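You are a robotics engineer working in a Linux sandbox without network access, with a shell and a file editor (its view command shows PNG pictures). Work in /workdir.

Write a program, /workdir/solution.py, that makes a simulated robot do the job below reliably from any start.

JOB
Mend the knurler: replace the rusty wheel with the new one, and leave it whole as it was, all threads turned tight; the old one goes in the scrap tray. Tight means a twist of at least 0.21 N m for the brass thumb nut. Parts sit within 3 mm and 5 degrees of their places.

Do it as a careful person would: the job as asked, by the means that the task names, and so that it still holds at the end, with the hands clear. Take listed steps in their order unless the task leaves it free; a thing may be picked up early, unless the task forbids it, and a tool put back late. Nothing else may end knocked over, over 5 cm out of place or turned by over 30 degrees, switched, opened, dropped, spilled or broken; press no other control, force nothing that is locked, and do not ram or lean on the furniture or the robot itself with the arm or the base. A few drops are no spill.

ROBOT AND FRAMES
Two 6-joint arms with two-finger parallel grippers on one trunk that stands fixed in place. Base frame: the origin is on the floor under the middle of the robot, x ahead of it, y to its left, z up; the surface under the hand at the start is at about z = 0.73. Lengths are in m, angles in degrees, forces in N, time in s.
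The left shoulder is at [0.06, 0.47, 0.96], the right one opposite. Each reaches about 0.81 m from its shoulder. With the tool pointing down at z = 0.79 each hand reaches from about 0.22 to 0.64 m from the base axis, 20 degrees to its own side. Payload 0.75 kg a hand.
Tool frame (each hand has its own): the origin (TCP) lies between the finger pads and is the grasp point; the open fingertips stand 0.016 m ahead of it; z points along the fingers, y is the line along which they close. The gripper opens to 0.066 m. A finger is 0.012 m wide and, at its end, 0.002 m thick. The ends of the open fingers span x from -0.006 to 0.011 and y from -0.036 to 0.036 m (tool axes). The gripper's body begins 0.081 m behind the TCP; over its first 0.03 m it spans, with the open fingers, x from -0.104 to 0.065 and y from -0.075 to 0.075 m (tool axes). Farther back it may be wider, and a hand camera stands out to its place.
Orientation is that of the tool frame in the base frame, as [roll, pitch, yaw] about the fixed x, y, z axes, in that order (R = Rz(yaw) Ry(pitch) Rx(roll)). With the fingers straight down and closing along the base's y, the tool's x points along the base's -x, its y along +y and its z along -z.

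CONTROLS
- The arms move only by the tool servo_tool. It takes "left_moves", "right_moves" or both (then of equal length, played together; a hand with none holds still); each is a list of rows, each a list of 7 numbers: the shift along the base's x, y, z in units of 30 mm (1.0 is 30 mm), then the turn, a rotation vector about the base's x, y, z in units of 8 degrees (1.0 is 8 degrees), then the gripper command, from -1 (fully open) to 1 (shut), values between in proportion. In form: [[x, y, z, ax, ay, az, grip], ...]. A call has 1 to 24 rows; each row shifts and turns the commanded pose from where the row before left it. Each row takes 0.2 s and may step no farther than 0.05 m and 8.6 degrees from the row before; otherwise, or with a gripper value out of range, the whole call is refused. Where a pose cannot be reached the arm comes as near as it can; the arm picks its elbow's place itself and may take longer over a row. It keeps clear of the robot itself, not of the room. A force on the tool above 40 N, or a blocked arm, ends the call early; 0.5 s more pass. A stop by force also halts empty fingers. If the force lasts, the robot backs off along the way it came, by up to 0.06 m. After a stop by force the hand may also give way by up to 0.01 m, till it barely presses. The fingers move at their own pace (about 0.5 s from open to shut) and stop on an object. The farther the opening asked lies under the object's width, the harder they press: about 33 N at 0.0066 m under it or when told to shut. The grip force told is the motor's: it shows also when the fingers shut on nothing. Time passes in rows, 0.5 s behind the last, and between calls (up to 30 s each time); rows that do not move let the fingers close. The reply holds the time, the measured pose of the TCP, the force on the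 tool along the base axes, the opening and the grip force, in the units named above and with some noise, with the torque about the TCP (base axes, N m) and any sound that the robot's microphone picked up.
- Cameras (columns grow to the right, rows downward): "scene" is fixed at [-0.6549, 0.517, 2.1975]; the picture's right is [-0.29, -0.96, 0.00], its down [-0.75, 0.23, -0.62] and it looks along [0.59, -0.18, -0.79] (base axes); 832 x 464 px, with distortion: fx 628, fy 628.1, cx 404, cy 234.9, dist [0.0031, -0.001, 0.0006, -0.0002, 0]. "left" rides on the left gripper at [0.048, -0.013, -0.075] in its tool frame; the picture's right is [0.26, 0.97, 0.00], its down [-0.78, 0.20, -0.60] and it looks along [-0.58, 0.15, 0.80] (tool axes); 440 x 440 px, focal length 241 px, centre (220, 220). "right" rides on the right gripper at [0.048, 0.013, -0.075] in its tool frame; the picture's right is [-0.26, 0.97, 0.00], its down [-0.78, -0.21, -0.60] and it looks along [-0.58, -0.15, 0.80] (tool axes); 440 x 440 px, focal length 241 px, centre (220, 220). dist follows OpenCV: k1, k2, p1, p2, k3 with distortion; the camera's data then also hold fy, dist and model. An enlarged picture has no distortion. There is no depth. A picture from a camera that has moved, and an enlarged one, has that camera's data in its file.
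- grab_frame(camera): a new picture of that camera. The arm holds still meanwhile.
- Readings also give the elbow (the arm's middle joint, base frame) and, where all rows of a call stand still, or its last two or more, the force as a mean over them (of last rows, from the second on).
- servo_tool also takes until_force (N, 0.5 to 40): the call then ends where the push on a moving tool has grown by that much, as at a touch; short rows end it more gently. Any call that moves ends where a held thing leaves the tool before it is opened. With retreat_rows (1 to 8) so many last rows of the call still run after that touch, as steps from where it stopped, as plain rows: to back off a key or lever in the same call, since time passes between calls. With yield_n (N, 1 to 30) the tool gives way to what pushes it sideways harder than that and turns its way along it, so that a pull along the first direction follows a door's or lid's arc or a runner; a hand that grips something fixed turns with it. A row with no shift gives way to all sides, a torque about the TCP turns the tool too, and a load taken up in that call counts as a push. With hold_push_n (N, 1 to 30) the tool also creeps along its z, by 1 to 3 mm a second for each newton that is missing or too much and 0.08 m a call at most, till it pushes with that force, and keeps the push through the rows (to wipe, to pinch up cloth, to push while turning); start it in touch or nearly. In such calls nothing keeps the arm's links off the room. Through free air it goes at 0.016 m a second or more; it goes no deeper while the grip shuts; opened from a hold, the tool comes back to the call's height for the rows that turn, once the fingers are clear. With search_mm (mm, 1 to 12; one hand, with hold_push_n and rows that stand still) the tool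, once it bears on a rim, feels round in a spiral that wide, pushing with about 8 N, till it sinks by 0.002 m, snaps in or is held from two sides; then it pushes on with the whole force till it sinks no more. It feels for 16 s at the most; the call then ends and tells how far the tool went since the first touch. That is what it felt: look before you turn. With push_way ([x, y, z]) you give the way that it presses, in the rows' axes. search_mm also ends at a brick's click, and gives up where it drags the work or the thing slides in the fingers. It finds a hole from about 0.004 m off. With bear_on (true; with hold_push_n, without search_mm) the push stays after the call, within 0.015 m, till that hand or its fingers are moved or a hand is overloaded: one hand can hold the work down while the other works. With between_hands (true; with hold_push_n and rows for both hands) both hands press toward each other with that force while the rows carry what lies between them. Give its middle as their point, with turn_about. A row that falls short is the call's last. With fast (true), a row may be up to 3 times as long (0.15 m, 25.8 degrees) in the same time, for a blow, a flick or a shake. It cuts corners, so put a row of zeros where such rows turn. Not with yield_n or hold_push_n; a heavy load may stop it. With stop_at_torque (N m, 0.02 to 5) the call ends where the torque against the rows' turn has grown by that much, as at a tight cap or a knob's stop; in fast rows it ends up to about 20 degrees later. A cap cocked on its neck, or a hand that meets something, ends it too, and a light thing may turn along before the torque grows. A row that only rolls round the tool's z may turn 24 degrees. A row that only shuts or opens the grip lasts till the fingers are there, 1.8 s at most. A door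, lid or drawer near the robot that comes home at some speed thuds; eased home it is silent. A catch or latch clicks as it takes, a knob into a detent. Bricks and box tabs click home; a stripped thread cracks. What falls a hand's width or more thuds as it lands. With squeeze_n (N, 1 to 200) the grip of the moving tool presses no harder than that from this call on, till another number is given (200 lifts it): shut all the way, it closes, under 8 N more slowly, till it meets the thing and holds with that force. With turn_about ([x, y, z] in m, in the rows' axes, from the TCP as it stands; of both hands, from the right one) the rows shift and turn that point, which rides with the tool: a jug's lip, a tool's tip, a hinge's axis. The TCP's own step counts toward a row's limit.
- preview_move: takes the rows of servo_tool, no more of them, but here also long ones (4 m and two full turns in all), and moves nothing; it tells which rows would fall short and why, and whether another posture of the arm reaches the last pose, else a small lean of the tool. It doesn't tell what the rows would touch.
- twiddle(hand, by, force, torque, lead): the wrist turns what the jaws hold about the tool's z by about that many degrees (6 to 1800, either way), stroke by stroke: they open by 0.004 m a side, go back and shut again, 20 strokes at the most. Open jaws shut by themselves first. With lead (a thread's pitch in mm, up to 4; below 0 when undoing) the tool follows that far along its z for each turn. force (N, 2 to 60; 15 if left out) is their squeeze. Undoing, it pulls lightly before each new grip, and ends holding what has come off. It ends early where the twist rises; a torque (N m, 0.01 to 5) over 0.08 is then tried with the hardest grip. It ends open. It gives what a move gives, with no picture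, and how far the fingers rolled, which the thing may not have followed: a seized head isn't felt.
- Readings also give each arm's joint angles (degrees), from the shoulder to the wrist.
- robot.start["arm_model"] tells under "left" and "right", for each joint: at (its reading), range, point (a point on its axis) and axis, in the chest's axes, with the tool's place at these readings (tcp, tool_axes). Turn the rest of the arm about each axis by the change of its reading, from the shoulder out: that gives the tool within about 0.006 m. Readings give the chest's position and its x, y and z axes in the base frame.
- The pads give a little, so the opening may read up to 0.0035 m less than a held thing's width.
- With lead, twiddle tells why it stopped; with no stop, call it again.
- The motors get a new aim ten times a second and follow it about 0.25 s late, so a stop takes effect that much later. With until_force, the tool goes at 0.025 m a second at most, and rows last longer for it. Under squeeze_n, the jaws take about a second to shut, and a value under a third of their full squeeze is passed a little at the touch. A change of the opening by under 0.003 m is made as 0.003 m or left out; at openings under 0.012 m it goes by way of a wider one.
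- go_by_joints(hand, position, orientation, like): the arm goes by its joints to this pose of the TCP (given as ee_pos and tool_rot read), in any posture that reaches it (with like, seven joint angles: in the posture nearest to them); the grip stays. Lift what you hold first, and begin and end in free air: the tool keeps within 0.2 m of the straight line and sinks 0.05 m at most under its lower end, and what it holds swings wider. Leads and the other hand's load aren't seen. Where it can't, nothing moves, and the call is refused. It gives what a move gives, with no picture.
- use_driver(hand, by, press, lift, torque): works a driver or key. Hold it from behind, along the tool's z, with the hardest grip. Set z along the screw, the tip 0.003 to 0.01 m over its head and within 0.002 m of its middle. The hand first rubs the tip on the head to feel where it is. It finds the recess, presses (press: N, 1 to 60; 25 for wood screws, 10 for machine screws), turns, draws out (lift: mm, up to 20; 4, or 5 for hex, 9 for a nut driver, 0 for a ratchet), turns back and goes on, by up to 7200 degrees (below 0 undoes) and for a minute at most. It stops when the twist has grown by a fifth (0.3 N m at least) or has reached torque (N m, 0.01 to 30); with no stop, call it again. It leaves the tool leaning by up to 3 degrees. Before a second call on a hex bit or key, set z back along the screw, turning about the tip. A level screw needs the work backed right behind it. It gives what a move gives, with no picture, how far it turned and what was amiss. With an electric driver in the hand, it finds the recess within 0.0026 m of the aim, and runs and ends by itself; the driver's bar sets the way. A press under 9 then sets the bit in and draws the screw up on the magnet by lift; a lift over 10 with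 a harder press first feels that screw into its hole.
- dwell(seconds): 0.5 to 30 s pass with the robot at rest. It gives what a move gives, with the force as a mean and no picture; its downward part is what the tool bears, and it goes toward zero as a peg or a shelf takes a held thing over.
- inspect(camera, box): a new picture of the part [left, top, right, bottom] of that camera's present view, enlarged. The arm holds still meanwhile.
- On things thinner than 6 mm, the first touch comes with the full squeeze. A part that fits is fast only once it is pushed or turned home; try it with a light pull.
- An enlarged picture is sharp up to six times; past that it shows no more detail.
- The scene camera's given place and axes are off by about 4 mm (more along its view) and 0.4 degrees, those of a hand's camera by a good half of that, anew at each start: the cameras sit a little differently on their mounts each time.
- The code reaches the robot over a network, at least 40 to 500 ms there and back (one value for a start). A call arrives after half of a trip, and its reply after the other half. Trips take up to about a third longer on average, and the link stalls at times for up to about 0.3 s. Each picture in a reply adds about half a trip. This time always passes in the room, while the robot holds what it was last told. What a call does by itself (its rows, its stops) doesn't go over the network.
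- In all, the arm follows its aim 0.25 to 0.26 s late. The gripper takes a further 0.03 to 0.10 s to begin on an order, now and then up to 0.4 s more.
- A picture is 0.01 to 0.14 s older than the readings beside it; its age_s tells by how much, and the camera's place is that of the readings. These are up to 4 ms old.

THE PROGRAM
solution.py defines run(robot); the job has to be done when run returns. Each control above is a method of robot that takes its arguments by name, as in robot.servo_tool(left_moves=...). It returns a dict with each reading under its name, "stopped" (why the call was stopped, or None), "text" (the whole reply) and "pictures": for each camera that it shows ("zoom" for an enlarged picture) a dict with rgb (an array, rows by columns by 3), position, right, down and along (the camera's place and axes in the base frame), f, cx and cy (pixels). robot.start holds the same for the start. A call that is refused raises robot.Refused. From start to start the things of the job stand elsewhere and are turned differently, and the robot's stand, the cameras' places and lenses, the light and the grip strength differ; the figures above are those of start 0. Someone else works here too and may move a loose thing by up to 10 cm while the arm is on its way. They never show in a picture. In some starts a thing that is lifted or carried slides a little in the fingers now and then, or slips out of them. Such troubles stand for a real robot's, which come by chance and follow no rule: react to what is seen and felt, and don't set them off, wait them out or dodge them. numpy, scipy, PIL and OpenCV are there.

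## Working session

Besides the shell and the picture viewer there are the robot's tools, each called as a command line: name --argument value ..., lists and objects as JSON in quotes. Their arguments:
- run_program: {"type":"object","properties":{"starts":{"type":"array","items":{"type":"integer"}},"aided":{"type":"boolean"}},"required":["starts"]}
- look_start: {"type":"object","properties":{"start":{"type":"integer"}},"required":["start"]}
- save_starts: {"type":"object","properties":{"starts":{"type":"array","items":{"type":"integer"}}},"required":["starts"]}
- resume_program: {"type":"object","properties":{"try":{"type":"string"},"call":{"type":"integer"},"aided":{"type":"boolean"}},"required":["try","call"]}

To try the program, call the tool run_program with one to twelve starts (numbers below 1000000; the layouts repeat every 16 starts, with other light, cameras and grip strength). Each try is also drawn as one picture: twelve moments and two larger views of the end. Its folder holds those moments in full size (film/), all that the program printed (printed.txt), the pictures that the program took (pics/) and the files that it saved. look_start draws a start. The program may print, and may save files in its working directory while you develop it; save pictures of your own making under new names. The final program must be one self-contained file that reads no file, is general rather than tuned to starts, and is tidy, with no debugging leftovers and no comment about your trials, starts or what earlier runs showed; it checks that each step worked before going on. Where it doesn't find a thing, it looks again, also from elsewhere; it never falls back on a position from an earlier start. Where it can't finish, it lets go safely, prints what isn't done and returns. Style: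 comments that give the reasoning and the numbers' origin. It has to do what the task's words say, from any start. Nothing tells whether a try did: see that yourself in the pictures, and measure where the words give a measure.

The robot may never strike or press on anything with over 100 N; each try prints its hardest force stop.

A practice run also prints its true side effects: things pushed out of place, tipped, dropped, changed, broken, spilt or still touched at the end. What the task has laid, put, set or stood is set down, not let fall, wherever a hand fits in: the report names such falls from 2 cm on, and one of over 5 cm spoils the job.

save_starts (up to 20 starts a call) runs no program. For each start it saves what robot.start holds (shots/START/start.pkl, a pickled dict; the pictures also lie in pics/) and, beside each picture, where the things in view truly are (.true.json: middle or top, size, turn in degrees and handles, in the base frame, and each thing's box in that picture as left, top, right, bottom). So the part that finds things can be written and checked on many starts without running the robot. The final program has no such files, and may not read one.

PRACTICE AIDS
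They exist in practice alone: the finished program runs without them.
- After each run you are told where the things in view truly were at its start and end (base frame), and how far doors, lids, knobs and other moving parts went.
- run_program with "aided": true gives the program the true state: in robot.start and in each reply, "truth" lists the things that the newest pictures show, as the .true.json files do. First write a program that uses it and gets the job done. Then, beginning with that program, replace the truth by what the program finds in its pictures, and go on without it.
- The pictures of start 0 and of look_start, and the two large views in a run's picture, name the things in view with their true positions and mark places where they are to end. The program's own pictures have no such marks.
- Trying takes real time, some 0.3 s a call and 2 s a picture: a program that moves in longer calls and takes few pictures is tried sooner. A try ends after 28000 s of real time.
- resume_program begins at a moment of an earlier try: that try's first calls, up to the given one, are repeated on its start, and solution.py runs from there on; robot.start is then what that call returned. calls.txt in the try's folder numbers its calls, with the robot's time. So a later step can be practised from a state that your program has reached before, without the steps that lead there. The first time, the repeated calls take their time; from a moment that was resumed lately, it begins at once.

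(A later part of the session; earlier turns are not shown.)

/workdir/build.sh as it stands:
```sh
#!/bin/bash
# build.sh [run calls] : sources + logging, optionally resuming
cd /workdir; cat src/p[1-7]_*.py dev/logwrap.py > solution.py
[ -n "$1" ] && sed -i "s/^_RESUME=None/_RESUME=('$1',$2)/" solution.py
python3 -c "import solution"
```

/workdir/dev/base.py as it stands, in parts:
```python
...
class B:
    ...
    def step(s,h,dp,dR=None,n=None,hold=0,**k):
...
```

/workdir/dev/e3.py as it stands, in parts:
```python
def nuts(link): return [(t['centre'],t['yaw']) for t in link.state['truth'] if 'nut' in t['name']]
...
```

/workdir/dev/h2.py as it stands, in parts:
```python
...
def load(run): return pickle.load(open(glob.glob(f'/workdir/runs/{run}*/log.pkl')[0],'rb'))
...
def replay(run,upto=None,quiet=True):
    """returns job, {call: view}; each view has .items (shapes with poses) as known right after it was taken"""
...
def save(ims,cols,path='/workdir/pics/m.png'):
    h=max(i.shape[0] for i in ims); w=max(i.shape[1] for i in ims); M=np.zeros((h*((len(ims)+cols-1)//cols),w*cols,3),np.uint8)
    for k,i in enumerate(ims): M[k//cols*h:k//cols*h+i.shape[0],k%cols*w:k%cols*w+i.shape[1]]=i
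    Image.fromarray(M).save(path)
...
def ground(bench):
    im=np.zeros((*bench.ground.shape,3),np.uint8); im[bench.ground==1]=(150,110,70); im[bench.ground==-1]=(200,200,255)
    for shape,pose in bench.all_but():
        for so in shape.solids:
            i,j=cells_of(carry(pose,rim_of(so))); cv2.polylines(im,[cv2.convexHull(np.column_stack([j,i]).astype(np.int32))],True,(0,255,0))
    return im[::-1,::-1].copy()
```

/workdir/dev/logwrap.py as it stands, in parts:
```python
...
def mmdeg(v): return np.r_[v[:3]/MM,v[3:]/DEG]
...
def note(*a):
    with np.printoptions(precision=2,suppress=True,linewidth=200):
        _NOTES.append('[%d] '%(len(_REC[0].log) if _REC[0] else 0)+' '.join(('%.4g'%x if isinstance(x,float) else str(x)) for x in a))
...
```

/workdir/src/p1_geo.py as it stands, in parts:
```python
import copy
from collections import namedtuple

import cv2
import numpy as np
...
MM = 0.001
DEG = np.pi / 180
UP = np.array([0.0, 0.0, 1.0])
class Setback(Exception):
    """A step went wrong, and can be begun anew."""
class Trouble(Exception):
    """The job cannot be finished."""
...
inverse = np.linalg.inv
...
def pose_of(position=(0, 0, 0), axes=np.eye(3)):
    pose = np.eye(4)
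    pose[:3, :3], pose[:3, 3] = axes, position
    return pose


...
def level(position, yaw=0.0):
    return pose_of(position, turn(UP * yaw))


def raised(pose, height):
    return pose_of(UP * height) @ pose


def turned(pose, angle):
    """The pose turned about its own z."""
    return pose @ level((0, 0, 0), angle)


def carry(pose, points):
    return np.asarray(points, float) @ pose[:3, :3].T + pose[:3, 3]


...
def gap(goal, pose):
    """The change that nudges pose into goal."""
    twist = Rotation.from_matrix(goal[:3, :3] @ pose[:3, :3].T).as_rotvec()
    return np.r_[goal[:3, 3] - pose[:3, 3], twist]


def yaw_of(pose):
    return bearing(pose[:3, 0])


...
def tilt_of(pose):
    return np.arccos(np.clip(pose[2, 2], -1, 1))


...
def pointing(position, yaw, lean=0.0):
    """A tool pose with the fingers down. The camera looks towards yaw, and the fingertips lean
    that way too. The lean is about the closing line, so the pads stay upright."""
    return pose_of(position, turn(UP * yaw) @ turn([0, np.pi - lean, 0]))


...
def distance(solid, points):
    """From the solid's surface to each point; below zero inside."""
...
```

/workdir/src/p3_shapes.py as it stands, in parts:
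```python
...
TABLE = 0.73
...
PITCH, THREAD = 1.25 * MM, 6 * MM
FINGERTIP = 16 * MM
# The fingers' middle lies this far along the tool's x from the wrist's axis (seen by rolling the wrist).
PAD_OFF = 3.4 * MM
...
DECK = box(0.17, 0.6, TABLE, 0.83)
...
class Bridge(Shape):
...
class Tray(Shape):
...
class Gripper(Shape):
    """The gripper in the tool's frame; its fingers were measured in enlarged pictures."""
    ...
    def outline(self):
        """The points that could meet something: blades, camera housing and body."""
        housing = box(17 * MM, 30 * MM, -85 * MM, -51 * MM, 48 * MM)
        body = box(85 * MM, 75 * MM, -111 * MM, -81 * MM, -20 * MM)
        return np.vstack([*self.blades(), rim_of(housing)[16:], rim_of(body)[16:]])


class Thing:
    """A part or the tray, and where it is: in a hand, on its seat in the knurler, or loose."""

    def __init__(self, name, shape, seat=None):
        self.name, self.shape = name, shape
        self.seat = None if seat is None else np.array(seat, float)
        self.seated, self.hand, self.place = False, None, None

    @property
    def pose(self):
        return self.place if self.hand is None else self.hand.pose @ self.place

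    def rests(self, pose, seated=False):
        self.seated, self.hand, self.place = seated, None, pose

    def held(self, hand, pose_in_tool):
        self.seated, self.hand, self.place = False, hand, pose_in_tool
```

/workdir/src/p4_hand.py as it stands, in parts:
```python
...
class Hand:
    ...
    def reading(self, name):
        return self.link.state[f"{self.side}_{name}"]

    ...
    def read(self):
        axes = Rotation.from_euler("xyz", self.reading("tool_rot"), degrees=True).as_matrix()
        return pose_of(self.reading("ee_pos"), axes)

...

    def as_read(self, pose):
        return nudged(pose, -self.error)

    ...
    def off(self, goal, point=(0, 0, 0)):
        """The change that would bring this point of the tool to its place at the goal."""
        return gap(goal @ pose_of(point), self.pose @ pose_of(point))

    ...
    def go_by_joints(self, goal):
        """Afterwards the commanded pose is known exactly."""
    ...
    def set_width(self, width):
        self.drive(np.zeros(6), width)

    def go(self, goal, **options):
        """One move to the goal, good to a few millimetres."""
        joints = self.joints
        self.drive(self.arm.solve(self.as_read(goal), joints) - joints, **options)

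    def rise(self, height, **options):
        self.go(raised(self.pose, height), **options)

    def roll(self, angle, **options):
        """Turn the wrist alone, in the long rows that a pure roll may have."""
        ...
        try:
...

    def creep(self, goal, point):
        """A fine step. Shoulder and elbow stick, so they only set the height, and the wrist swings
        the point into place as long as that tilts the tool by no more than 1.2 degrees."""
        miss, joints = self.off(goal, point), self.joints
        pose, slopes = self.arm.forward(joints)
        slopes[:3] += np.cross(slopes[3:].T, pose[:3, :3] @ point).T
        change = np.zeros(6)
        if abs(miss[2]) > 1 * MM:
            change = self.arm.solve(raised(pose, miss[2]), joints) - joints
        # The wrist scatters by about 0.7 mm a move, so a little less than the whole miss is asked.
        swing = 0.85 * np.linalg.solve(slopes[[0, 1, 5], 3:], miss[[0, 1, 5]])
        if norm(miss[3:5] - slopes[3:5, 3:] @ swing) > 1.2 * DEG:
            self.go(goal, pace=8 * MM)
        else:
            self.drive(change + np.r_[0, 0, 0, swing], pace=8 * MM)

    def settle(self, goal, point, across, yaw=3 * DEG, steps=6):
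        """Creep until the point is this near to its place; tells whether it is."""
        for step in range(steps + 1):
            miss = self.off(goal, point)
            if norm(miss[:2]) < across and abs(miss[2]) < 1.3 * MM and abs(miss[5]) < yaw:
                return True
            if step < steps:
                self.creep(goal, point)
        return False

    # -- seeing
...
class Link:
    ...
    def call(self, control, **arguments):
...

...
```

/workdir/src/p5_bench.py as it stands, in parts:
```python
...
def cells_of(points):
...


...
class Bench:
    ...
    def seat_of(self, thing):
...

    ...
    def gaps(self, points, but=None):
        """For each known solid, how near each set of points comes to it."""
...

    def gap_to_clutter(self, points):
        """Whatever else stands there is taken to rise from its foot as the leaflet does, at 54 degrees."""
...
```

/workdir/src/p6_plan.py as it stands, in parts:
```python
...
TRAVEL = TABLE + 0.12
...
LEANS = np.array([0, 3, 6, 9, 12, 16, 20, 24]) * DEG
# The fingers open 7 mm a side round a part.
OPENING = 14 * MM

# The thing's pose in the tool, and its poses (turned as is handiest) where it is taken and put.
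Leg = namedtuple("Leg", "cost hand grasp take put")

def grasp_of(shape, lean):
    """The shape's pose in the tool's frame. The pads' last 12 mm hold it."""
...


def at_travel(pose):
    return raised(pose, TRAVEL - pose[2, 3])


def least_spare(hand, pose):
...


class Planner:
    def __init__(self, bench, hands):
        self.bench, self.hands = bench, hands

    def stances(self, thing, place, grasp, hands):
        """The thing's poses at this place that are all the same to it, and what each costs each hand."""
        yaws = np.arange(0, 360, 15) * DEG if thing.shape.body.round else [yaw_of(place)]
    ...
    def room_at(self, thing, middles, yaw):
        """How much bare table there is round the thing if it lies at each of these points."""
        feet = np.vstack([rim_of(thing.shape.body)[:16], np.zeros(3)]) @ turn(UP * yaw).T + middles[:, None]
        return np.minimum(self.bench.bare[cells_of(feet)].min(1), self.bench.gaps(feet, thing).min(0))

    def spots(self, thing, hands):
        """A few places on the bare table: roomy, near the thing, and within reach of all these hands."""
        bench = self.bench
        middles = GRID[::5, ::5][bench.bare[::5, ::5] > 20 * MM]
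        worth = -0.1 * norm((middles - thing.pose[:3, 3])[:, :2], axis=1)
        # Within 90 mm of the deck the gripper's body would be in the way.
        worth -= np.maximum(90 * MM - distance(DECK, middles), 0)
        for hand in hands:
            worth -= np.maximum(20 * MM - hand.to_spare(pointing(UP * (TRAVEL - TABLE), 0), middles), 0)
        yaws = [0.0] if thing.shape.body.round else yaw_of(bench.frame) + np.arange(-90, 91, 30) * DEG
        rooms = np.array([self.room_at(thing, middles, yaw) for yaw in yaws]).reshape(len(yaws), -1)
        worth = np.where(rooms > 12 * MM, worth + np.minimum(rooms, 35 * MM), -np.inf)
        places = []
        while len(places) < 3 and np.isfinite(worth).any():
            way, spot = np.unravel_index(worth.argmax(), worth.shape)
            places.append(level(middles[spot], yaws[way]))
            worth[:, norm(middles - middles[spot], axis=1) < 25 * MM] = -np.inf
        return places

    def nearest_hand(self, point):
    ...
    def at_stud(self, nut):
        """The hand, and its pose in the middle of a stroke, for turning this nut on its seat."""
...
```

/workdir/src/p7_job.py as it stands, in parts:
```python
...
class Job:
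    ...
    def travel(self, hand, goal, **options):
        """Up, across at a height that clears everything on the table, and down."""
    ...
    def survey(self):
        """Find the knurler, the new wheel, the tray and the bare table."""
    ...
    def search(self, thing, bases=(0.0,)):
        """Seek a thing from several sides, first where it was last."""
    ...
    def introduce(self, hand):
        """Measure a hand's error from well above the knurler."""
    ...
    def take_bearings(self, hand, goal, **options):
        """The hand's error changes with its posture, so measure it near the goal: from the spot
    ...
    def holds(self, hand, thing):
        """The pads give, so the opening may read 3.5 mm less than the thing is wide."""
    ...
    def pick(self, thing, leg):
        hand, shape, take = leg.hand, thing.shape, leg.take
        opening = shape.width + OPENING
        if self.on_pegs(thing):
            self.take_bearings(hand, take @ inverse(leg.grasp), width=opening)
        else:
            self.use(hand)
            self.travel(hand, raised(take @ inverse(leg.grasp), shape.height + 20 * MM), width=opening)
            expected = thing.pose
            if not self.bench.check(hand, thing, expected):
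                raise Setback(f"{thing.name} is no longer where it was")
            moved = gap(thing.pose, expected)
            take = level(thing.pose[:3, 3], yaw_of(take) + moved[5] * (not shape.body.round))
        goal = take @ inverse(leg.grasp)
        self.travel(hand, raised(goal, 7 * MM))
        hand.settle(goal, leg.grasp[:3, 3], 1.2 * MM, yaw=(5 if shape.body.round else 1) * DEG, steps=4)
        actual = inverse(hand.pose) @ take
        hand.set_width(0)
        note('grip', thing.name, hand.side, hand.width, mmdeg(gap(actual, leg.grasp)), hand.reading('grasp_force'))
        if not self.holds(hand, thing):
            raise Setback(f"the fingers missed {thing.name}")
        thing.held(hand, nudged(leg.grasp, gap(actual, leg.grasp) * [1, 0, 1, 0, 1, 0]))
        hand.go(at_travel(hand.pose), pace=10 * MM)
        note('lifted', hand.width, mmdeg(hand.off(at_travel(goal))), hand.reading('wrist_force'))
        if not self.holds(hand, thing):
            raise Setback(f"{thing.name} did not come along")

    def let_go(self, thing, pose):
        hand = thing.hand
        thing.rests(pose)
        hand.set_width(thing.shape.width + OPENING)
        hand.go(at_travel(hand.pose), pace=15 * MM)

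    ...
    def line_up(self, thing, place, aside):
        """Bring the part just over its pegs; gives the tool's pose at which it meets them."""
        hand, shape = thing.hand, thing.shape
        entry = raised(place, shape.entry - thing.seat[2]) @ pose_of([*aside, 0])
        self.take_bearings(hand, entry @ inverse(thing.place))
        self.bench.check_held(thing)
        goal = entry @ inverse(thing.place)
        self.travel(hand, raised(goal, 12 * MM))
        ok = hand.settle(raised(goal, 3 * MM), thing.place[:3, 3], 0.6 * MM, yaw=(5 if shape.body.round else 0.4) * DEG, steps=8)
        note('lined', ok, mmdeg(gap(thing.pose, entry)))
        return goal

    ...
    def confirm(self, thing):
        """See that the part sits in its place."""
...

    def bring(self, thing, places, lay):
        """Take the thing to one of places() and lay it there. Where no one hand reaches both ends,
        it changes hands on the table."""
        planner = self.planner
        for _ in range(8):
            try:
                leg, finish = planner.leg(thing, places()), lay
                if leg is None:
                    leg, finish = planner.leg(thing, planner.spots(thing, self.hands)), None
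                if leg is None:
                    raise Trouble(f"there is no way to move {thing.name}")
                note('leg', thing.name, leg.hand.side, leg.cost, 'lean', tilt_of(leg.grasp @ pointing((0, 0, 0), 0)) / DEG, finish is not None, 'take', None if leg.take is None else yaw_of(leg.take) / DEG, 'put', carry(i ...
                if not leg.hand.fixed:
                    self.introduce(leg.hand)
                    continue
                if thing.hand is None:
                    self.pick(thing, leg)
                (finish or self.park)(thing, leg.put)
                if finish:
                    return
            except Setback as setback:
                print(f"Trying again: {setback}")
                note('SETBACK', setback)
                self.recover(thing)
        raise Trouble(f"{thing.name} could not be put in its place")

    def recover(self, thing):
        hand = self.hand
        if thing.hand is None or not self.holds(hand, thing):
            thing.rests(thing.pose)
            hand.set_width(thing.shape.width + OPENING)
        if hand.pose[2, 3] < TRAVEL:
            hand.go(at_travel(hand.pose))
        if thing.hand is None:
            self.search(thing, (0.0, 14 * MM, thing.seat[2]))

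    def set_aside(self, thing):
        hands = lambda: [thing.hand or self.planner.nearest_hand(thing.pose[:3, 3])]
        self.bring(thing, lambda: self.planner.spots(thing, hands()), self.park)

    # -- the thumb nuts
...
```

```bash
cd /workdir && grep "regrip\|stroke\|step " runs/015_start9/notes.txt | sed 's/  */ /g' | cut -c1-150 | tail -75; ls runs; ls shots | tr '\n' ' '
```

```text
[220] step 140.3 -138.6 0.0289 [-0.29, -0.02, 0.11]
[221] step 130.1 -128.6 0.0289 [-0.31, 0.06, 0.14]
[222] step 120.1 -118.6 0.0289 [-0.28, 0.06, 0.13]
[223] step 109.9 -108.6 0.0289 [-0.12, 0.06, 0.11]
[224] step 99.92 -98.62 0.0289 [-0.2, 0.12, 0.11]
[225] step 89.81 -88.62 0.0289 [-0.14, 0.16, 0.09]
[226] step 79.67 -78.62 0.0289 [-0.14, 0.18, 0.15]
[227] step 70.12 -68.62 0.0289 [-0.07, -0.05, 0.15]
[228] step 60.12 -58.62 0.0289 [0.03, -0.12, 0.15]
[229] step 49.86 -48.62 0.0289 [0.06, -0.22, 0.14]
[230] step 40.3 -38.62 0.0289 [-0.04, -0.01, 0.13]
[231] step 30.03 -28.62 0.0289 [-0.04, 0.01, 0.12]
[232] step 19.99 -18.62 0.0287 [-0.05, -0.06, 0.09]
[233] step 9.774 -8.617 0.0287 [0.17, -0.23, 0.13]
[234] step -0.2746 1.383 0.0287 [0.1, -0.26, 0.12]
[235] step -9.984 11.38 0.0287 [-0.28, -0.1, 0.08]
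[236] step -20.12 21.38 0.0287 [-0.26, -0.09, 0.1]
[237] step -30.22 31.38 0.0287 [-0.32, -0.08, 0.07]
[238] step -40.03 41.38 0.0287 [-0.14, -0.12, 0.11]
[239] step -49.94 51.38 0.0287 [-0.09, -0.1, 0.07]
[240] step -60.3 61.38 0.0287 [-0.11, -0.1, 0.12]
[241] step -70.06 71.38 0.0287 [0.07, -0.14, 0.09]
[242] step -80.09 81.38 0.0287 [0.09, -0.2, 0.05]
[243] step -90.11 91.38 0.0287 [0.06, -0.22, 0.12]
[244] step -99.99 101.4 0.0287 [0.0, -0.21, 0.14]
[245] step -109.7 111.4 0.0287 [0.03, -0.27, 0.28]
[246] step -119.2 121.4 0.0287 [0.02, -0.14, 0.49]
[271] regrip [ 0.57 -1.63 5.93 -0.94 0.09 -1.28] [ 0.47 -0.63 0.63 -0.66 0.18 -0.98]
[272] stroke 0.0291 -160.8 [0.07, -0.04, 0.11]
[277] regrip [-0.83 0.77 -3.92 -0.3 0.39 -1.68] [-0.43 -0.33 0.08 -0.5 0.33 -0.08]
[278] stroke 0.0281 -162 [0.11, -0.04, 0.09]
[284] regrip [ 0.57 -1.53 1.23 -0.72 0.05 -1.48] [-0.63 1.07 -2.57 -0.44 0.14 0.02]
[285] stroke 0.0284 -162 [0.14, -0.16, 0.05]
[288] regrip [-1.33 0.37 -1.42 -0.46 0.24 -2.28] [-1.33 0.37 -1.42 -0.46 0.24 -2.28]
[289] stroke 0.0291 -159.4 [0.06, -0.09, 0.05]
[293] regrip [-1.63 0.67 -0.62 -0.46 0.24 -1.88] [ 0.57 0.07 -0.02 -0.61 -0.33 -0.89]
[295] step 149 147.6 0.0282 [0.08, -0.24, 0.13]
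[296] step 138.7 137.6 0.0282 [0.04, -0.23, 0.1]
[297] step 129.1 127.6 0.0282 [0.07, -0.12, 0.11]
[298] step 118.4 117.6 0.0282 [-0.12, -0.4, 0.02]
[299] step 108.9 107.6 0.0282 [-0.06, -0.21, 0.09]
[300] step 99.1 97.58 0.0282 [-0.09, -0.23, 0.13]
[301] step 89.04 87.58 0.0282 [-0.12, -0.17, 0.09]
[302] step 78.64 77.58 0.0282 [0.04, 0.04, 0.1]
[303] step 69.06 67.58 0.0282 [0.09, -0.02, 0.09]
[304] step 58.87 57.58 0.0282 [0.16, -0.02, 0.1]
[305] step 49.14 47.58 0.0282 [0.19, 0.04, 0.15]
[306] step 38.56 37.58 0.0282 [-0.2, -0.19, 0.07]
[307] step 28.82 27.58 0.0282 [0.14, -0.05, 0.11]
[308] step 18.62 17.58 0.0282 [0.29, -0.13, 0.07]
[309] step 8.478 7.579 0.0282 [0.23, -0.22, 0.04]
[310] step -0.9577 -2.421 0.0281 [0.17, -0.13, 0.09]
[311] step -11.39 -12.42 0.0281 [0.31, -0.09, 0.06]
[312] step -21.17 -22.42 0.0281 [-0.08, -0.33, 0.11]
[313] step -31.25 -32.42 0.0281 [0.21, -0.25, 0.06]
[314] step -41.01 -42.42 0.0281 [0.08, -0.24, 0.11]
[315] step -51.39 -52.42 0.0282 [0.06, -0.36, 0.07]
[316] step -61.05 -62.42 0.0282 [-0.15, -0.44, 0.1]
[317] step -71.62 -72.42 0.0282 [-0.05, -0.33, 0.06]
[318] step -80.96 -82.42 0.0282 [-0.07, -0.21, 0.09]
[319] step -91.18 -92.42 0.0282 [-0.27, -0.34, 0.08]
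[320] step -101 -102.4 0.0282 [-0.19, -0.2, 0.11]
[321] step -110.9 -112.4 0.0282 [0.02, -0.09, 0.07]
[322] step -121.1 -122.4 0.0282 [0.09, 0.0, 0.09]
[323] step -131.2 -132.4 0.0282 [-0.07, -0.23, 0.08]
[324] step -141 -142.4 0.0282 [0.17, -0.02, 0.11]
[325] step -151 -152.4 0.0282 [0.2, -0.01, 0.08]
[326] step -161.4 -162.4 0.0282 [0.23, -0.11, 0.06]
[327] regrip [ 1.07 0.47 0.18 -0.79 -0.39 -1.79] [ 1.07 0.47 0.18 -0.79 -0.39 -1.79]
[329] step 150.2 149 0.0287 [0.05, -0.26, 0.15]
[330] step 140.5 139 0.0287 [0.03, -0.23, 0.23]
[331] step 131.1 129 0.0287 [0.0, -0.22, 0.44]
[332] step 120.7 119 0.0291 [-0.03, -0.17, 0.35]
[333] step 110.6 109 0.0282 [0.07, -0.05, 0.3]
[334] step 101 99.01 0.0282 [0.07, -0.09, 0.46]
002_start9
003_start9
004_start4
004_start6
005_start2
005_start6
006_start10
006_start9
007_start9
008_start9
009_start9
010_start9
011_start9
012_start9
013_start0
013_start10
013_start14
013_start15
013_start5
013_start7
014_start9
015_start9
0 1 10 11 12 13 14 15 2 3 4 5 6 7 8 9 
```

```bash
cd /workdir && ls runs/015_start9 | head -30; cat runs/015_start9/printed.txt | head -30; tail -5 runs/015_start9/calls.txt | cut -c1-250; python3 - <<'E'
exec(open('dev/h2.py').read())
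st,log=load('015')
for i in (245,331,332):
    print(log[i][0],log[i][1]); print(log[i][2]['text'][:900]); print()
E
```

```text
calls.txt
film
film.png
log.pkl
notes.txt
pics
printed.txt
solution.py
336 554.0 s servo_tool
337 555.3 s servo_tool
338 555.6 s inspect
339 556.1 s inspect
340 560.1 s servo_tool
servo_tool {'right_moves': [[-0.0005785169484203342, 8.913300834911819e-05, -1.667928014222516e-05, 0.03685907356655731, 0.005427409162591891, -1.2494446574068274, 1.0]]}
clock: 420.7
left_ee_pos: [0.269, 0.4003, 1.0035]
left_tool_rot: [-179.0, 1.2, 177.5]
left_wrist_force: [0.1, 0.2, 0.3]
left_torque: [0.01, 0.01, 0.01]
left_width: 0.0457
left_grasp_force: 0.1
left_joint angles: [17.9, -26.4, 0.0, 126.4, 0.7, 78.6, 15.2]
left_elbow: [-0.0159, 0.495, 1.255]
right_ee_pos: [0.3796, -0.0789, 0.8122]
right_tool_rot: [-179.8, 1.7, 112.7]
right_wrist_force: [3.1, 3.9, -0.4]
right_torque: [0.02, -0.14, 0.49]
right_width: 0.0287
right_grasp_force: 32.9
right_joint angles: [51.3, 40.9, 0.0, 76.1, -1.5, 64.0, 119.2]
right_elbow: [0.2111, -0.2821, 1.1481]
right joints allow a turn about the tool's z of: [50.0, -290.0]
chest position: [0.0, -0.0001, 0.9601]
chest axes: [[1.0, 0.0, 0.0], [0.0, 1.0, 0.0], [0.0, 0.0, 1.0]]

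servo_tool {'left_moves': [[0.000574248497573852, -0.0001484694967264962, 2.9298667603150363e-06, 0.0018893104519587841, -0.017357386741168105, -1.249878054703096, 1.0]]}
clock: 549.6
left_ee_pos: [0.3764, 0.0418, 0.8095]
left_tool_rot: [179.2, 0.3, -112.6]
left_wrist_force: [-0.6, 1.8, 0.0]
left_torque: [-0.03, -0.17, 0.35]
left_width: 0.0291
left_grasp_force: 33.0
left_joint angles: [53.5, 46.4, 0.0, 66.1, 0.2, 68.4, 120.7]
left_elbow: [0.214, 0.2621, 1.1242]
right_ee_pos: [0.2736, -0.4031, 1.0011]
right_tool_rot: [-178.4, 1.1, -179.6]
right_wrist_force: [0.4, 1.5, 0.7]
right_torque: [0.0, -0.01, 0.0]
right_width: 0.0428
right_grasp_force: 0.0
right_joint angles: [19.1, -24.9, 0.0, 125.8, -1.9, 78.7, 19.0]
right_elbow: [-0.008, -0.494, 1.257]
left joints allow a turn about the tool's z of: [290.0, -50.0]
chest position: [0.0, -0.0001, 0.9601]
chest axes: [[1.0, 0.0, 0.0], [0.0, 1.0, 0.0], [0.0, 0.0, 1.0]]

servo_tool {'left_moves': [[0.0005397383654755691, -0.0002459221575360863, 4.2310522307964504e-06, 0.001889310451959015, -0.017357386741168192, -1.2498780547031043, 1.0]]}
clock: 550.6
left_ee_pos: [0.3753, 0.0405, 0.8096]
left_tool_rot: [179.2, 0.0, -122.8]
left_wrist_force: [1.0, -2.8, 0.1]
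left_torque: [0.07, -0.05, 0.3]
left_width: 0.0282
left_grasp_force: 33.1
left_joint angles: [53.6, 46.4, 0.0, 66.1, 0.4, 68.3, 110.6]
left_elbow: [0.2129, 0.2621, 1.124]
right_ee_pos: [0.2736, -0.4031, 1.0011]
right_tool_rot: [-178.4, 1.1, -179.6]
right_wrist_force: [-0.4, -0.1, -0.2]
right_torque: [0.0, 0.02, -0.02]
right_width: 0.0428
right_grasp_force: 0.1
right_joint angles: [19.1, -24.9, 0.0, 125.8, -1.9, 78.7, 19.0]
right_elbow: [-0.008, -0.494, 1.257]
left joints allow a turn about the tool's z of: [280.0, -60.0]
chest position: [0.0, -0.0001, 0.9601]
chest axes: [[1.0, 0.0, 0.0], [0.0, 1.0, 0.0], [0.0, 0.0, 1.0]]
```

```bash
cd /workdir && cat > t20.py <<'E'
exec(open('dev/h2.py').read())
job,V=replay('015',94)
b=job.bench; P=job.planner; th=b.bridge
for lean in LEANS[:6]:
  for end in (0,np.pi):
    g=turned(grasp_of(th.shape,lean),end)
    poses,c=P.stances(th,th.pose,g,job.hands)
    tool=poses[0]@inverse(g); pts=carry(tool,Gripper(th.shape.width+OPENING).outline())[None]
    print(lean/DEG,end,np.array(c).ravel(),b.gaps(pts,th).ravel().round(3)[:16]/MM,b.gap_to_clutter(pts)/MM,[least_spare(h,tool)/MM for h in job.hands])
save([ground(b)],1)
E
python3 t20.py
```

```text
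replay ended: End('end') 94
0.0 0 [6.69 6.96] [ 39.  26.  17.  46.  49.  45.  46.   2. 125.  99.  99. 146. 130.  98.  98. 138.] [74.38] [np.float64(17.60570220882407), np.float64(45.046600872825415)]
0.0 3.141592653589793 [7.21 6.44] [ 39.  26.  17.  45.  46.  46.  49.   2. 131. 100.  99. 157. 142.  99.  99. 138.] [66.98] [np.float64(23.249563153776574), np.float64(39.555742056696765)]
3.0 0 [6.66 7.13] [ 39.  27.  18.  46.  47.  46.  47.   2. 121. 100. 100. 153. 136.  99.  99. 137.] [74.67] [np.float64(26.553667092806375), np.float64(36.3347931729101)]
3.0 3.141592653589793 [7.45 6.46] [ 39.  27.  18.  46.  47.  46.  47.   2. 131. 100.  99. 152. 138.  95.  95. 138.] [64.18] [np.float64(14.35165749299283), np.float64(48.33799631420699)]
6.0 0 [6.65 7.33] [ 39.  27.  18.  46.  46.  46.  48.   2. 117. 100.  99. 161. 143.  99.  99. 136.] [74.96] [np.float64(35.49385120111226), np.float64(27.660309890677357)]
6.0 3.141592653589793 [ inf 6.49] [ 39.  27.  18.  46.  48.  46.  46.   2. 131. 100.  99. 148. 134.  91.  91. 137.] [59.98] [np.float64(5.477522460020201), np.float64(57.12816996757264)]
9.0 0 [6.66 7.54] [ 39.  26.  18.  45.  43.  46.  49.   2. 112. 100.  96. 168. 150.  98.  98. 135.] [75.26] [np.float64(44.40051888192254), np.float64(19.044520151031975)]
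9.0 3.141592653589793 [ inf 6.53] [ 39.  26.  18.  46.  49.  45.  43.   2. 131.  99.  99. 144. 130.  87.  87. 136.] [56.67] [np.float64(-3.3503768077314255), np.float64(65.90160201917273)]
12.0 0 [6.68 7.77] [ 39.  26.  18.  45.  41.  46.  50.   2. 108. 100.  91. 175. 157.  98.  98. 134.] [75.55] [np.float64(53.246944085612256), np.float64(10.507920591163789)]
12.0 3.141592653589793 [ inf 6.58] [ 39.  26.  18.  46.  50.  45.  41.   2. 131.  99.  99. 140. 127.  83.  83. 135.] [54.54] [np.float64(-12.110470783228244), np.float64(74.63262967249872)]
16.0 0 [6.73  inf] [ 38.  26.  18.  44.  37.  46.  51.   2. 102. 100.  86. 183. 159.  98.  98. 132.] [75.93] [np.float64(64.90044742958345), np.float64(-0.7171870706633721)]
16.0 3.141592653589793 [ inf 6.66] [ 38.  26.  18.  46.  51.  44.  37.   2. 131.  98.  99. 134. 122.  77.  77. 134.] [51.59] [np.float64(-23.649476778713098), np.float64(86.16181138636591)]
```

```bash
cd /workdir && cat >> t20.py <<'E'
hands=[P.nearest_hand(th.pose[:3,3])]
for sp in P.spots(th,hands):
    print(sp[:3,3],yaw_of(sp)/DEG,P.room_at(th,sp[None,:3,3],yaw_of(sp)))
    for lean in LEANS[:6]:
        print('  ',lean/DEG,[np.array(P.stances(th,sp,turned(grasp_of(th.shape,lean),end),job.hands)[1]).ravel() for end in (0,np.pi)])
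E
python3 t20.py | tail -22
```

```text
16.0 3.141592653589793 [ inf 6.66] [ 38.  26.  18.  46.  51.  44.  37.   2. 131.  98.  99. 134. 122.  77.  77. 134.] [51.59] [np.float64(-23.649476778713098), np.float64(86.16181138636591)]
[ 0.45 -0.05  0.73] -89.5197520642225 [0.01]
   0.0 [array([ inf, 5.27]), array([ inf, 5.81])]
   3.0 [array([ inf, 6.16]), array([ inf, 4.73])]
   6.0 [array([inf, inf]), array([ inf, 4.01])]
   9.0 [array([inf, inf]), array([ inf, 3.88])]
   12.0 [array([inf, inf]), array([ inf, 4.19])]
   16.0 [array([inf, inf]), array([ inf, 4.77])]
[ 0.26 -0.05  0.73] -119.5197520642225 [0.01]
   0.0 [array([inf, inf]), array([inf, inf])]
   3.0 [array([6.63,  inf]), array([inf, inf])]
   6.0 [array([3.52,  inf]), array([inf, inf])]
   9.0 [array([1.35,  inf]), array([inf, inf])]
   12.0 [array([0.46,  inf]), array([inf, inf])]
   16.0 [array([0.41,  inf]), array([inf, inf])]
[ 0.28 -0.22  0.73] -59.51975206422252 [0.02]
   0.0 [array([ inf, 3.79]), array([inf, inf])]
   3.0 [array([ inf, 3.82]), array([ inf, 6.88])]
   6.0 [array([ inf, 3.88]), array([ inf, 3.89])]
   9.0 [array([ inf, 4.28]), array([inf, 3.6])]
   12.0 [array([ inf, 5.08]), array([ inf, 3.37])]
   16.0 [array([ inf, 6.84]), array([ inf, 2.91])]
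```

View /workdir/pics/m.png

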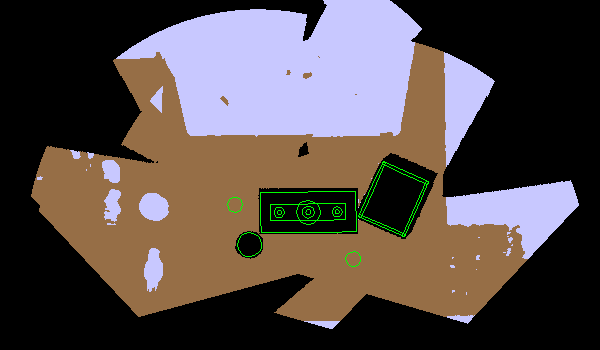

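```bash
cd /workdir && cp -r src old/src_015 && python3 - <<'E'
import re
def sub(f,a,b):
    s=open(f).read(); assert s.count(a)==1,(f,a,s.count(a)); open(f,'w').write(s.replace(a,b))
f='src/p4_hand.py'
sub(f,'''    def creep(self, goal, point):
''','''    def creep(self, goal, point, height=1 * MM):
''')
sub(f,'''        if abs(miss[2]) > 1 * MM:
''','''        if abs(miss[2]) > height:
''')
sub(f,'''    def settle(self, goal, point, across, yaw=3 * DEG, steps=6):''','''    def settle(self, goal, point, across, height, yaw, steps=4):''')
sub(f,'''abs(miss[2]) < 1.3 * MM and''','''abs(miss[2]) < height and''')
sub(f,'''                self.creep(goal, point)
        return False
''','''                self.creep(goal, point, height)
        return False

    def gives(self, pull):
        """Try what the fingers hold with a light pull: the soft arm makes about 1 N of each mm."""
        before = self.pose[2, 3]
        self.rise(pull, pace=4 * MM)
        note('pull', (self.pose[2, 3] - before) / MM, self.reading('wrist_force'), self.width)
        return self.pose[2, 3] - before > 4 * MM
''')
sub(f,'''    def as_read(self, pose):''','''    @property
    def twist(self):
        """The torque against a clockwise roll, the wrist's own friction included."""
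        return -self.read[:3, 2] @ self.reading("torque")

    def as_read(self, pose):''')
f='src/p6_plan.py'
sub(f,'''        self.bench, self.hands = bench, hands
''','''        self.bench, self.hands = bench, hands
        # The spot that is kept free for the bridge, which needs the most room.
        self.berth = None
''')
sub(f,'''        return np.minimum(self.bench.bare[cells_of(feet)].min(1), self.bench.gaps(feet, thing).min(0))
''','''        room = np.minimum(self.bench.bare[cells_of(feet)].min(1), self.bench.gaps(feet, thing).min(0))
        if self.berth is not None and thing is not self.bench.bridge:
            room = np.minimum(room, distance(Bridge.body, carry(inverse(self.berth), feet)).min(1))
        return room
''')
sub(f,'''        # Within 90 mm of the deck the gripper's body would be in the way.
        worth -= np.maximum(90 * MM - distance(DECK, middles), 0)
''','''        # Within 110 mm of the deck the gripper's body would be in the way.
        worth -= np.maximum(110 * MM - distance(DECK, middles), 0)
''')
sub(f,"len(places) < 3","len(places) < 6")
s=open('src/p7_job.py').read()
a=s.index("    def bring(self, thing, places, lay):")
s=s[:a]+'''    def bring(self, thing, places, lay):
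        """Take the thing to one of the places and lay it there. Where no one hand reaches both ends,
        it changes hands on the table."""
        planner = self.planner
        for _ in range(5):
            leg, finish = planner.leg(thing, places), lay
            if leg is None:
                leg, finish = planner.leg(thing, planner.spots(thing, self.hands)), None
            if leg is None:
                break
            note('leg', thing.name, leg.hand.side, leg.cost, 'lean', tilt_of(leg.grasp @ pointing((0, 0, 0), 0)) / DEG, finish is not None, 'take', None if leg.take is None else yaw_of(leg.take) / DEG, 'put', carry(inverse(self.bench.frame), leg.put[:3, 3]) / MM, yaw_of(leg.put) / DEG)
            if not leg.hand.fixed:
                self.introduce(leg.hand)
                continue
            if thing.hand is None:
                self.pick(thing, leg)
            (finish or self.park)(thing, leg.put)
            if finish:
                return
        raise Trouble(f"there is no way to move {thing.name}")

    def spots_for(self, thing):
        return self.planner.spots(thing, [thing.hand or self.planner.nearest_hand(thing.pose[:3, 3])])

    def set_aside(self, thing):
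        self.bring(thing, self.spots_for(thing), self.park)

    def throw_out(self, thing):
        self.bring(thing, [raised(self.bench.tray.pose, Tray.floor)], self.scrap)

    def put_in(self, thing):
        self.bring(thing, [self.bench.seat_of(thing)], self.mount)

    # -- the thumb nuts

    def go_to_stud(self, nut, height):
        """Go round the nut, which is this high over its seat. Gives the hand, its pose for the seated
        nut in the middle of a stroke, and half a stroke."""
        hand = self.planner.nearest_hand(nut.pose[:3, 3])
        if not hand.fixed:
            self.introduce(hand)
        hand, middle, lean = self.planner.at_stud(nut)
        self.take_bearings(hand, middle, width=nut.shape.width + OPENING)
        self.travel(hand, raised(middle, height + 3 * MM))
        nut.rests(raised(self.bench.seat_of(nut), height))
        return hand, middle, half_stroke(lean)

    def grip_nut(self, nut, hand, middle, start):
        """Open, roll the wrist to start, and shut round the nut again."""
        hand.roll(start - hand.rolled, width=nut.shape.width + OPENING)
        before = mmdeg(hand.off(turned(middle, -start)))
        hand.settle(turned(middle, -start), (0, 0, 0), 1.5 * MM, 2.3 * MM, np.pi)
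        note('regrip', before, mmdeg(hand.off(turned(middle, -start))))
        hand.set_width(0)
        if not self.holds(hand, nut):
            raise Setback("the fingers missed a thumb nut")

    def unscrew(self, nut):
        """Turn half a turn past the thread's end, and on for as long as a light pull finds it fast."""
        hand, middle, half = self.go_to_stud(nut, 0)
        turns = 0.0
        for enough in THREAD / PITCH + np.array([0.5, 2, 4, 7]):
            while turns < enough:
                self.grip_nut(nut, hand, raised(middle, min(turns * PITCH, THREAD)), -half)
                hand.roll(2 * half)
                note('stroke', hand.width, hand.rolled / DEG, hand.twist)
                turns += half / np.pi
            self.grip_nut(nut, hand, raised(middle, THREAD), 0)
            nut.rests(raised(self.bench.seat_of(nut), THREAD))
            grasp = inverse(hand.pose) @ level(nut.pose[:3, 3], yaw_of(hand.pose) + np.pi)
            if hand.gives(12 * MM) and self.holds(hand, nut):
                nut.held(hand, pose_of([0, -grasp[1, 3], 0]) @ grasp)
                return
        raise Trouble("a thumb nut does not come off")

    def start_nut(self, nut, place):
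        """Press the nut lightly on its stud and turn it till a light pull finds it fast."""
        hand, point = nut.hand, nut.place[:3, 3]
        goal = self.line_up(nut, place, (0, 0))
        hand.creep(raised(goal, -4 * MM), point)
        note('on stud', mmdeg(hand.off(goal, point)), hand.reading('wrist_force'))
        hand.roll(max(-half_stroke(tilt_of(goal @ pointing((0, 0, 0), 0))), -STROKE - hand.rolled))
        note('started', mmdeg(gap(nut.pose, place)), hand.reading('wrist_force'))
        if hand.gives(16 * MM):
            raise Setback("a thumb nut did not catch its thread")
        self.let_go(nut, raised(self.bench.seat_of(nut), THREAD))

    def tighten(self, nut):
        hand, middle, half = self.go_to_stud(nut, THREAD)
        # While the nut runs free, the twist that is read is the wrist's friction: about 0.1 N m.
        turns, friction = 0.0, [0.1]
        while turns < THREAD / PITCH + 3:
            turns += half / np.pi
            self.grip_nut(nut, hand, raised(middle, max(THREAD - turns * PITCH, 0)), half)
            # A stop takes 0.25 s, so the last turn and a half go slowly.
            turning = (22 if turns < THREAD / PITCH - 1.5 else 8) * DEG
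            while hand.rolled > 5 * DEG - half:
                if not hand.roll(-half - hand.rolled, turning=turning, stop_at_torque=0.12):
                    friction.append(hand.twist)
                    note('stroke', hand.width, hand.rolled / DEG, hand.twist)
                    break
                note('met', turns, hand.rolled / DEG, hand.twist, friction)
                if self.wring(hand, np.median(friction)):
                    self.let_go(nut, self.bench.seat_of(nut), hand)
                    return
        raise Trouble("a thumb nut does not get tight")

    def wring(self, hand, friction):
        """Turn on in small steps; tells whether the nut got tight. The twist grows by 0.02 N m a
        degree and is read to 0.03 N m, so 0.09 N m more than is asked is aimed at. Weak fingers
        slip on before that, from one of the nut's twelve flats to the next."""
        twists = [0.0]
        while len(twists) <= 12 and max(twists) < TIGHT + 0.09:
            if hand.rolled < -STROKE - 4 * DEG:
                return False
            hand.roll(-4 * DEG)
            twists.append(hand.twist - friction)
            note('wring', hand.rolled / DEG, hand.width, twists[-1], [round(hand.link.call('dwell', seconds=0.5)[hand.side + '_torque'][2], 2) for _ in range(2)])
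        return max(twists) > TIGHT + 0.04

    # -- the whole job

    def persist(self, step, thing):
        """Do a step; after a setback, sort things out and begin it anew."""
        for attempt in range(6):
            try:
                if attempt:
                    self.recover(thing)
                return step(thing)
            except Setback as setback:
                print(f"Trying again: {setback}")
                note('SETBACK', setback)
        raise Trouble(f"too much went wrong with {thing.name}")

    def recover(self, thing):
        """Come up, and if the thing is not in the hand, find where it is."""
        hand = self.hand
        if thing.hand is None or not self.holds(hand, thing):
            thing.rests(thing.pose)
            hand.set_width(thing.shape.width + OPENING)
        if hand.pose[2, 3] < TRAVEL:
            hand.go(at_travel(hand.pose))
        if thing.hand is None:
            self.search(thing, (0.0, 14 * MM, thing.seat[2]))

    def take_off(self, nut):
        self.persist(self.unscrew, nut)
        self.persist(self.set_aside, nut)

    def screw_on(self, nut):
        self.persist(lambda nut: self.bring(nut, [self.bench.seat_of(nut)], self.start_nut), nut)
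        self.persist(self.tighten, nut)
        self.confirm(nut)

    def prepare(self):
        bench = self.bench
        for hand in self.hands:
            hand.go_by_joints(hand.home)
        self.survey()
        self.planner.berth = next(iter(self.spots_for(bench.bridge)), None)
        bench.nuts.sort(key=lambda nut: self.planner.nearest_hand(nut.pose[:3, 3]) is not self.hand)

    def mend(self):
        """Work through the steps; self.to_do keeps those that are left."""
        bench = self.bench
        self.to_do = [
            ("find the parts", self.prepare),
            ("take off the first thumb nut", lambda: self.take_off(bench.nuts[0])),
            ("take off the second thumb nut", lambda: self.take_off(bench.nuts[1])),
            ("lift off the bridge", lambda: self.persist(self.set_aside, bench.bridge)),
            ("lay the rusty wheel in the tray", lambda: self.persist(self.throw_out, bench.old)),
            ("put in the new wheel", lambda: self.persist(self.put_in, bench.new)),
            ("put back the bridge", lambda: self.persist(self.put_in, bench.bridge)),
            ("screw on the first thumb nut", lambda: self.screw_on(bench.nuts[0])),
            ("screw on the second thumb nut", lambda: self.screw_on(bench.nuts[1])),
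        ]
        while self.to_do:
            self.to_do[0][1]()
            del self.to_do[0]

    def withdraw(self):
        """Lay down whatever is held, and take the hand away."""
        hand = self.hand
        for thing in self.bench.things:
            if thing.hand is not None and self.holds(hand, thing):
                try:
                    self.set_aside(thing)
                except (Setback, Trouble):
                    with suppress(Setback):
                        hand.rise(TABLE - thing.pose[2, 3] - 3 * MM, pace=6 * MM, until_force=12)
        hand.set_width(hand.width + OPENING)
        self.travel(hand, hand.home)


def run(robot):
    job = Job(robot)
    try:
        job.mend()
    except (Setback, Trouble, robot.Refused) as trouble:
        note('GAVE UP', trouble)
        print(f"Stopped, because {trouble}. Not done: {', '.join(name for name, _ in job.to_do)}.")
    with suppress(Setback, robot.Refused):
        job.withdraw()
'''
open('src/p7_job.py','w').write(s)
f='src/p7_job.py'
sub(f,'''        hand.settle(goal, leg.grasp[:3, 3], 1.2 * MM, yaw=(5 if shape.body.round else 1) * DEG, steps=4)
''','''        hand.settle(goal, leg.grasp[:3, 3], 1.2 * MM, 0.65 * shape.low, (5 if shape.body.round else 1) * DEG)
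''')
sub(f,"0.6 * MM, yaw=(5 if shape.body.round else 0.4) * DEG, steps=8)","0.6 * MM, 1.5 * MM, (5 if shape.body.round else 0.4) * DEG, 8)")
sub(f,'''    def let_go(self, thing, pose):
        hand = thing.hand
''','''    def let_go(self, thing, pose):
        hand = self.hand
''')
sub(f,"self.let_go(nut, self.bench.seat_of(nut), hand)","self.let_go(nut, self.bench.seat_of(nut))")
sub('src/p1_geo.py',"from collections import namedtuple\n","from collections import namedtuple\nfrom contextlib import suppress\n")
sub('src/p3_shapes.py',"FINGERTIP = 16 * MM\n","TIGHT = 0.21\nFINGERTIP = 16 * MM\n")
sub('src/p6_plan.py',"OPENING = 14 * MM\n","OPENING = 14 * MM\n# The wrist rolls 170 degrees either way.\nSTROKE = 160 * DEG\n")
sub('src/p6_plan.py','''def at_travel(pose):''','''def half_stroke(lean):
    """A leaning wrist rolls askew to the nut, which the pads take up only over a short stroke."""
    return STROKE if lean < 4.5 * DEG else 60 * DEG


def at_travel(pose):''')
E
./build.sh && echo ok
```

```text
ok
```

run_program --starts '[26,16]' --aided true

```text
start 26: the program ran to its end; ended at 236 s after 188 calls; force stops 0; side effects: none; picture: runs/016_start26/film.png
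truly, at the start (base frame, m): new wheel middle [0.361, 0.036, 0.741], turned 169.0 degrees; yellow bridge middle [0.477, 0.085, 0.786], turned -90.0 degrees; brass thumb nut middle [0.477, 0.143, 0.799], turned -90.0 degrees; brass thumb nut middle [0.477, 0.027, 0.799], turned -90.0 degrees; rusty wheel middle [0.477, 0.085, 0.769], turned -90.0 degrees; scrap tray top [0.515, -0.063, 0.734], turned 107.0 degrees; stirrers middle [0.362, 0.39, 0.738], turned -6.0 degrees; scrap tray middle [0.515, -0.063, 0.745], turned -73.0 degrees; black lids middle [0.487, 0.39, 0.738], turned -90.0 degrees
truly, at the end (base frame, m): new wheel middle [0.361, 0.036, 0.741], turned 169.0 degrees; yellow bridge middle [0.477, 0.085, 0.786], turned -90.0 degrees; brass thumb nut middle [0.452, 0.236, 0.738], turned 35.0 degrees; brass thumb nut middle [0.477, 0.027, 0.802], turned 101.0 degrees; rusty wheel middle [0.477, 0.085, 0.769], turned -90.0 degrees; scrap tray top [0.515, -0.063, 0.734], turned 107.0 degrees; black lids middle [0.487, 0.39, 0.738], turned -90.0 degrees; blue plug middle [0.505, -0.394, 0.737], turned 180.0 degrees; red plug middle [0.545, -0.358, 0.737], turned 180.0 degrees; sample box right back ear middle [0.558, 0.48, 0.731], turned to 0.0 degrees (shut 90.0, open 0.0); black plug middle [0.585, -0.394, 0.737], turned 180.0 degrees; yellow plug middle [0.625, -0.358, 0.737], turned 180.0 degrees
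truly, parts that move: sample box right front ear turns from 90 (shut) to 0 (open) degrees: -0 at the start, -0 to -0 on the way, -0 at the end; sample box right side turns from 90 (shut) to 0 (open) degrees: 0 at the start, 0 to 0 on the way, 0 at the end; sample box inner wall turns from 90 (shut) to 0 (open) degrees: 0 at the start, 0 to 0 on the way, 0 at the end; sample box wall top turns from 90 (shut) to 0 (open) degrees: -0 at the start, -0 to -0 on the way, -0 at the end; sample box front wall turns from 90 (shut) to 0 (open) degrees: -0 at the start, -0 to -0 on the way, -0 at the end; sample box back wall turns from 90 (shut) to 0 (open) degrees: -0 at the start, -0 to -0 on the way, -0 at the end; sample box right back ear turns from 90 (shut) to 0 (open) degrees: 0 at the start, 0 to 0 on the way, 0 at the end
Trying again: the fingers missed a thumb nut
Trying again: the left hand was stopped: stopped in row 6 (left hand): the held thing left the tool; the commanded pose is now the measured one
Trying again: the left hand was stopped: stopped in row 6 (left hand): the held thing left the tool; the commanded pose is now the measured one
Trying again: the left hand was stopped: stopped in row 6 (left hand): the held thing left the tool; the commanded pose is now the measured one
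Trying again: the fingers missed a thumb nut
Trying again: the left hand was stopped: stopped in row 6 (left hand): the held thing left the tool; the commanded pose is now the measured one
Stopped, because too much went wrong with a thumb nut. Not done: take off the second thumb nut, lift off the bridge, lay the rusty wheel in the tray, put in the new wheel, put back the bridge, screw on the first thumb nut, screw on the second thumb nut.

start 16: the program ran to its end; ended at 679 s after 521 calls; force stops 2, the hardest at 62 N; side effects: none; picture: runs/016_start16/film.png
truly, at the start (base frame, m): new wheel middle [0.239, 0.137, 0.741], turned -37.0 degrees; yellow bridge middle [0.277, 0.256, 0.786], turned -45.0 degrees; brass thumb nut middle [0.236, 0.297, 0.799], turned -45.0 degrees; brass thumb nut middle [0.318, 0.215, 0.799], turned -45.0 degrees; rusty wheel middle [0.277, 0.256, 0.769], turned -45.0 degrees; scrap tray top [0.386, 0.087, 0.734], turned 129.0 degrees; leaflet middle [0.439, 0.491, 0.863], turned -55.0 degrees; scrap tray middle [0.386, 0.087, 0.745], turned -51.0 degrees; sample box right lid wing middle [0.118, 0.669, 0.731], turned to 0.0 degrees (shut 90.0, open 0.0); red plug middle [0.639, -0.009, 0.737], turned -135.0 degrees; blue plug middle [0.636, -0.063, 0.737], turned -135.0 degrees
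truly, at the end (base frame, m): new wheel middle [0.277, 0.256, 0.769], turned -82.0 degrees; yellow bridge middle [0.309, 0.403, 0.735], turned -17.0 degrees; brass thumb nut middle [0.437, 0.235, 0.738], turned 79.0 degrees; brass thumb nut middle [0.28, 0.453, 0.738], turned 92.0 degrees; rusty wheel middle [0.388, 0.09, 0.745], turned -45.0 degrees; scrap tray top [0.386, 0.087, 0.734], turned 129.0 degrees; leaflet middle [0.439, 0.491, 0.863], turned -55.0 degrees; sample box right lid wing middle [0.118, 0.669, 0.731], turned to 0.0 degrees (shut 90.0, open 0.0); scrap tray middle [0.386, 0.087, 0.745], turned -51.0 degrees
truly, parts that move: sample box right lid wing turns from 90 (shut) to 0 (open) degrees: 0 at the start, 0 to 0 on the way, 0 at the end; sample box lid turns from 90 (shut) to 0 (open) degrees: 0 at the start, 0 to 0 on the way, 0 at the end; sample box lid flap turns from 90 (shut) to 0 (open) degrees: 0 at the start, 0 to 0 on the way, 0 at the end
Trying again: the bridge did not find its pegs
Trying again: the bridge did not find its pegs
Trying again: the bridge did not find its pegs
Trying again: the bridge did not find its pegs
Trying again: the left hand was stopped: stopped in row 3 (left hand): the force on the tool passed its limit at 42 N (the readings are from after the stop); the commanded pose is now the measured one
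Trying again: the left hand was stopped: stopped in row 2 (left hand): the force on the tool passed its limit at 62 N (the readings are from after the stop); the commanded pose is now the measured one
Stopped, because too much went wrong with the bridge. Not done: put back the bridge, screw on the first thumb nut, screw on the second thumb nut.
```

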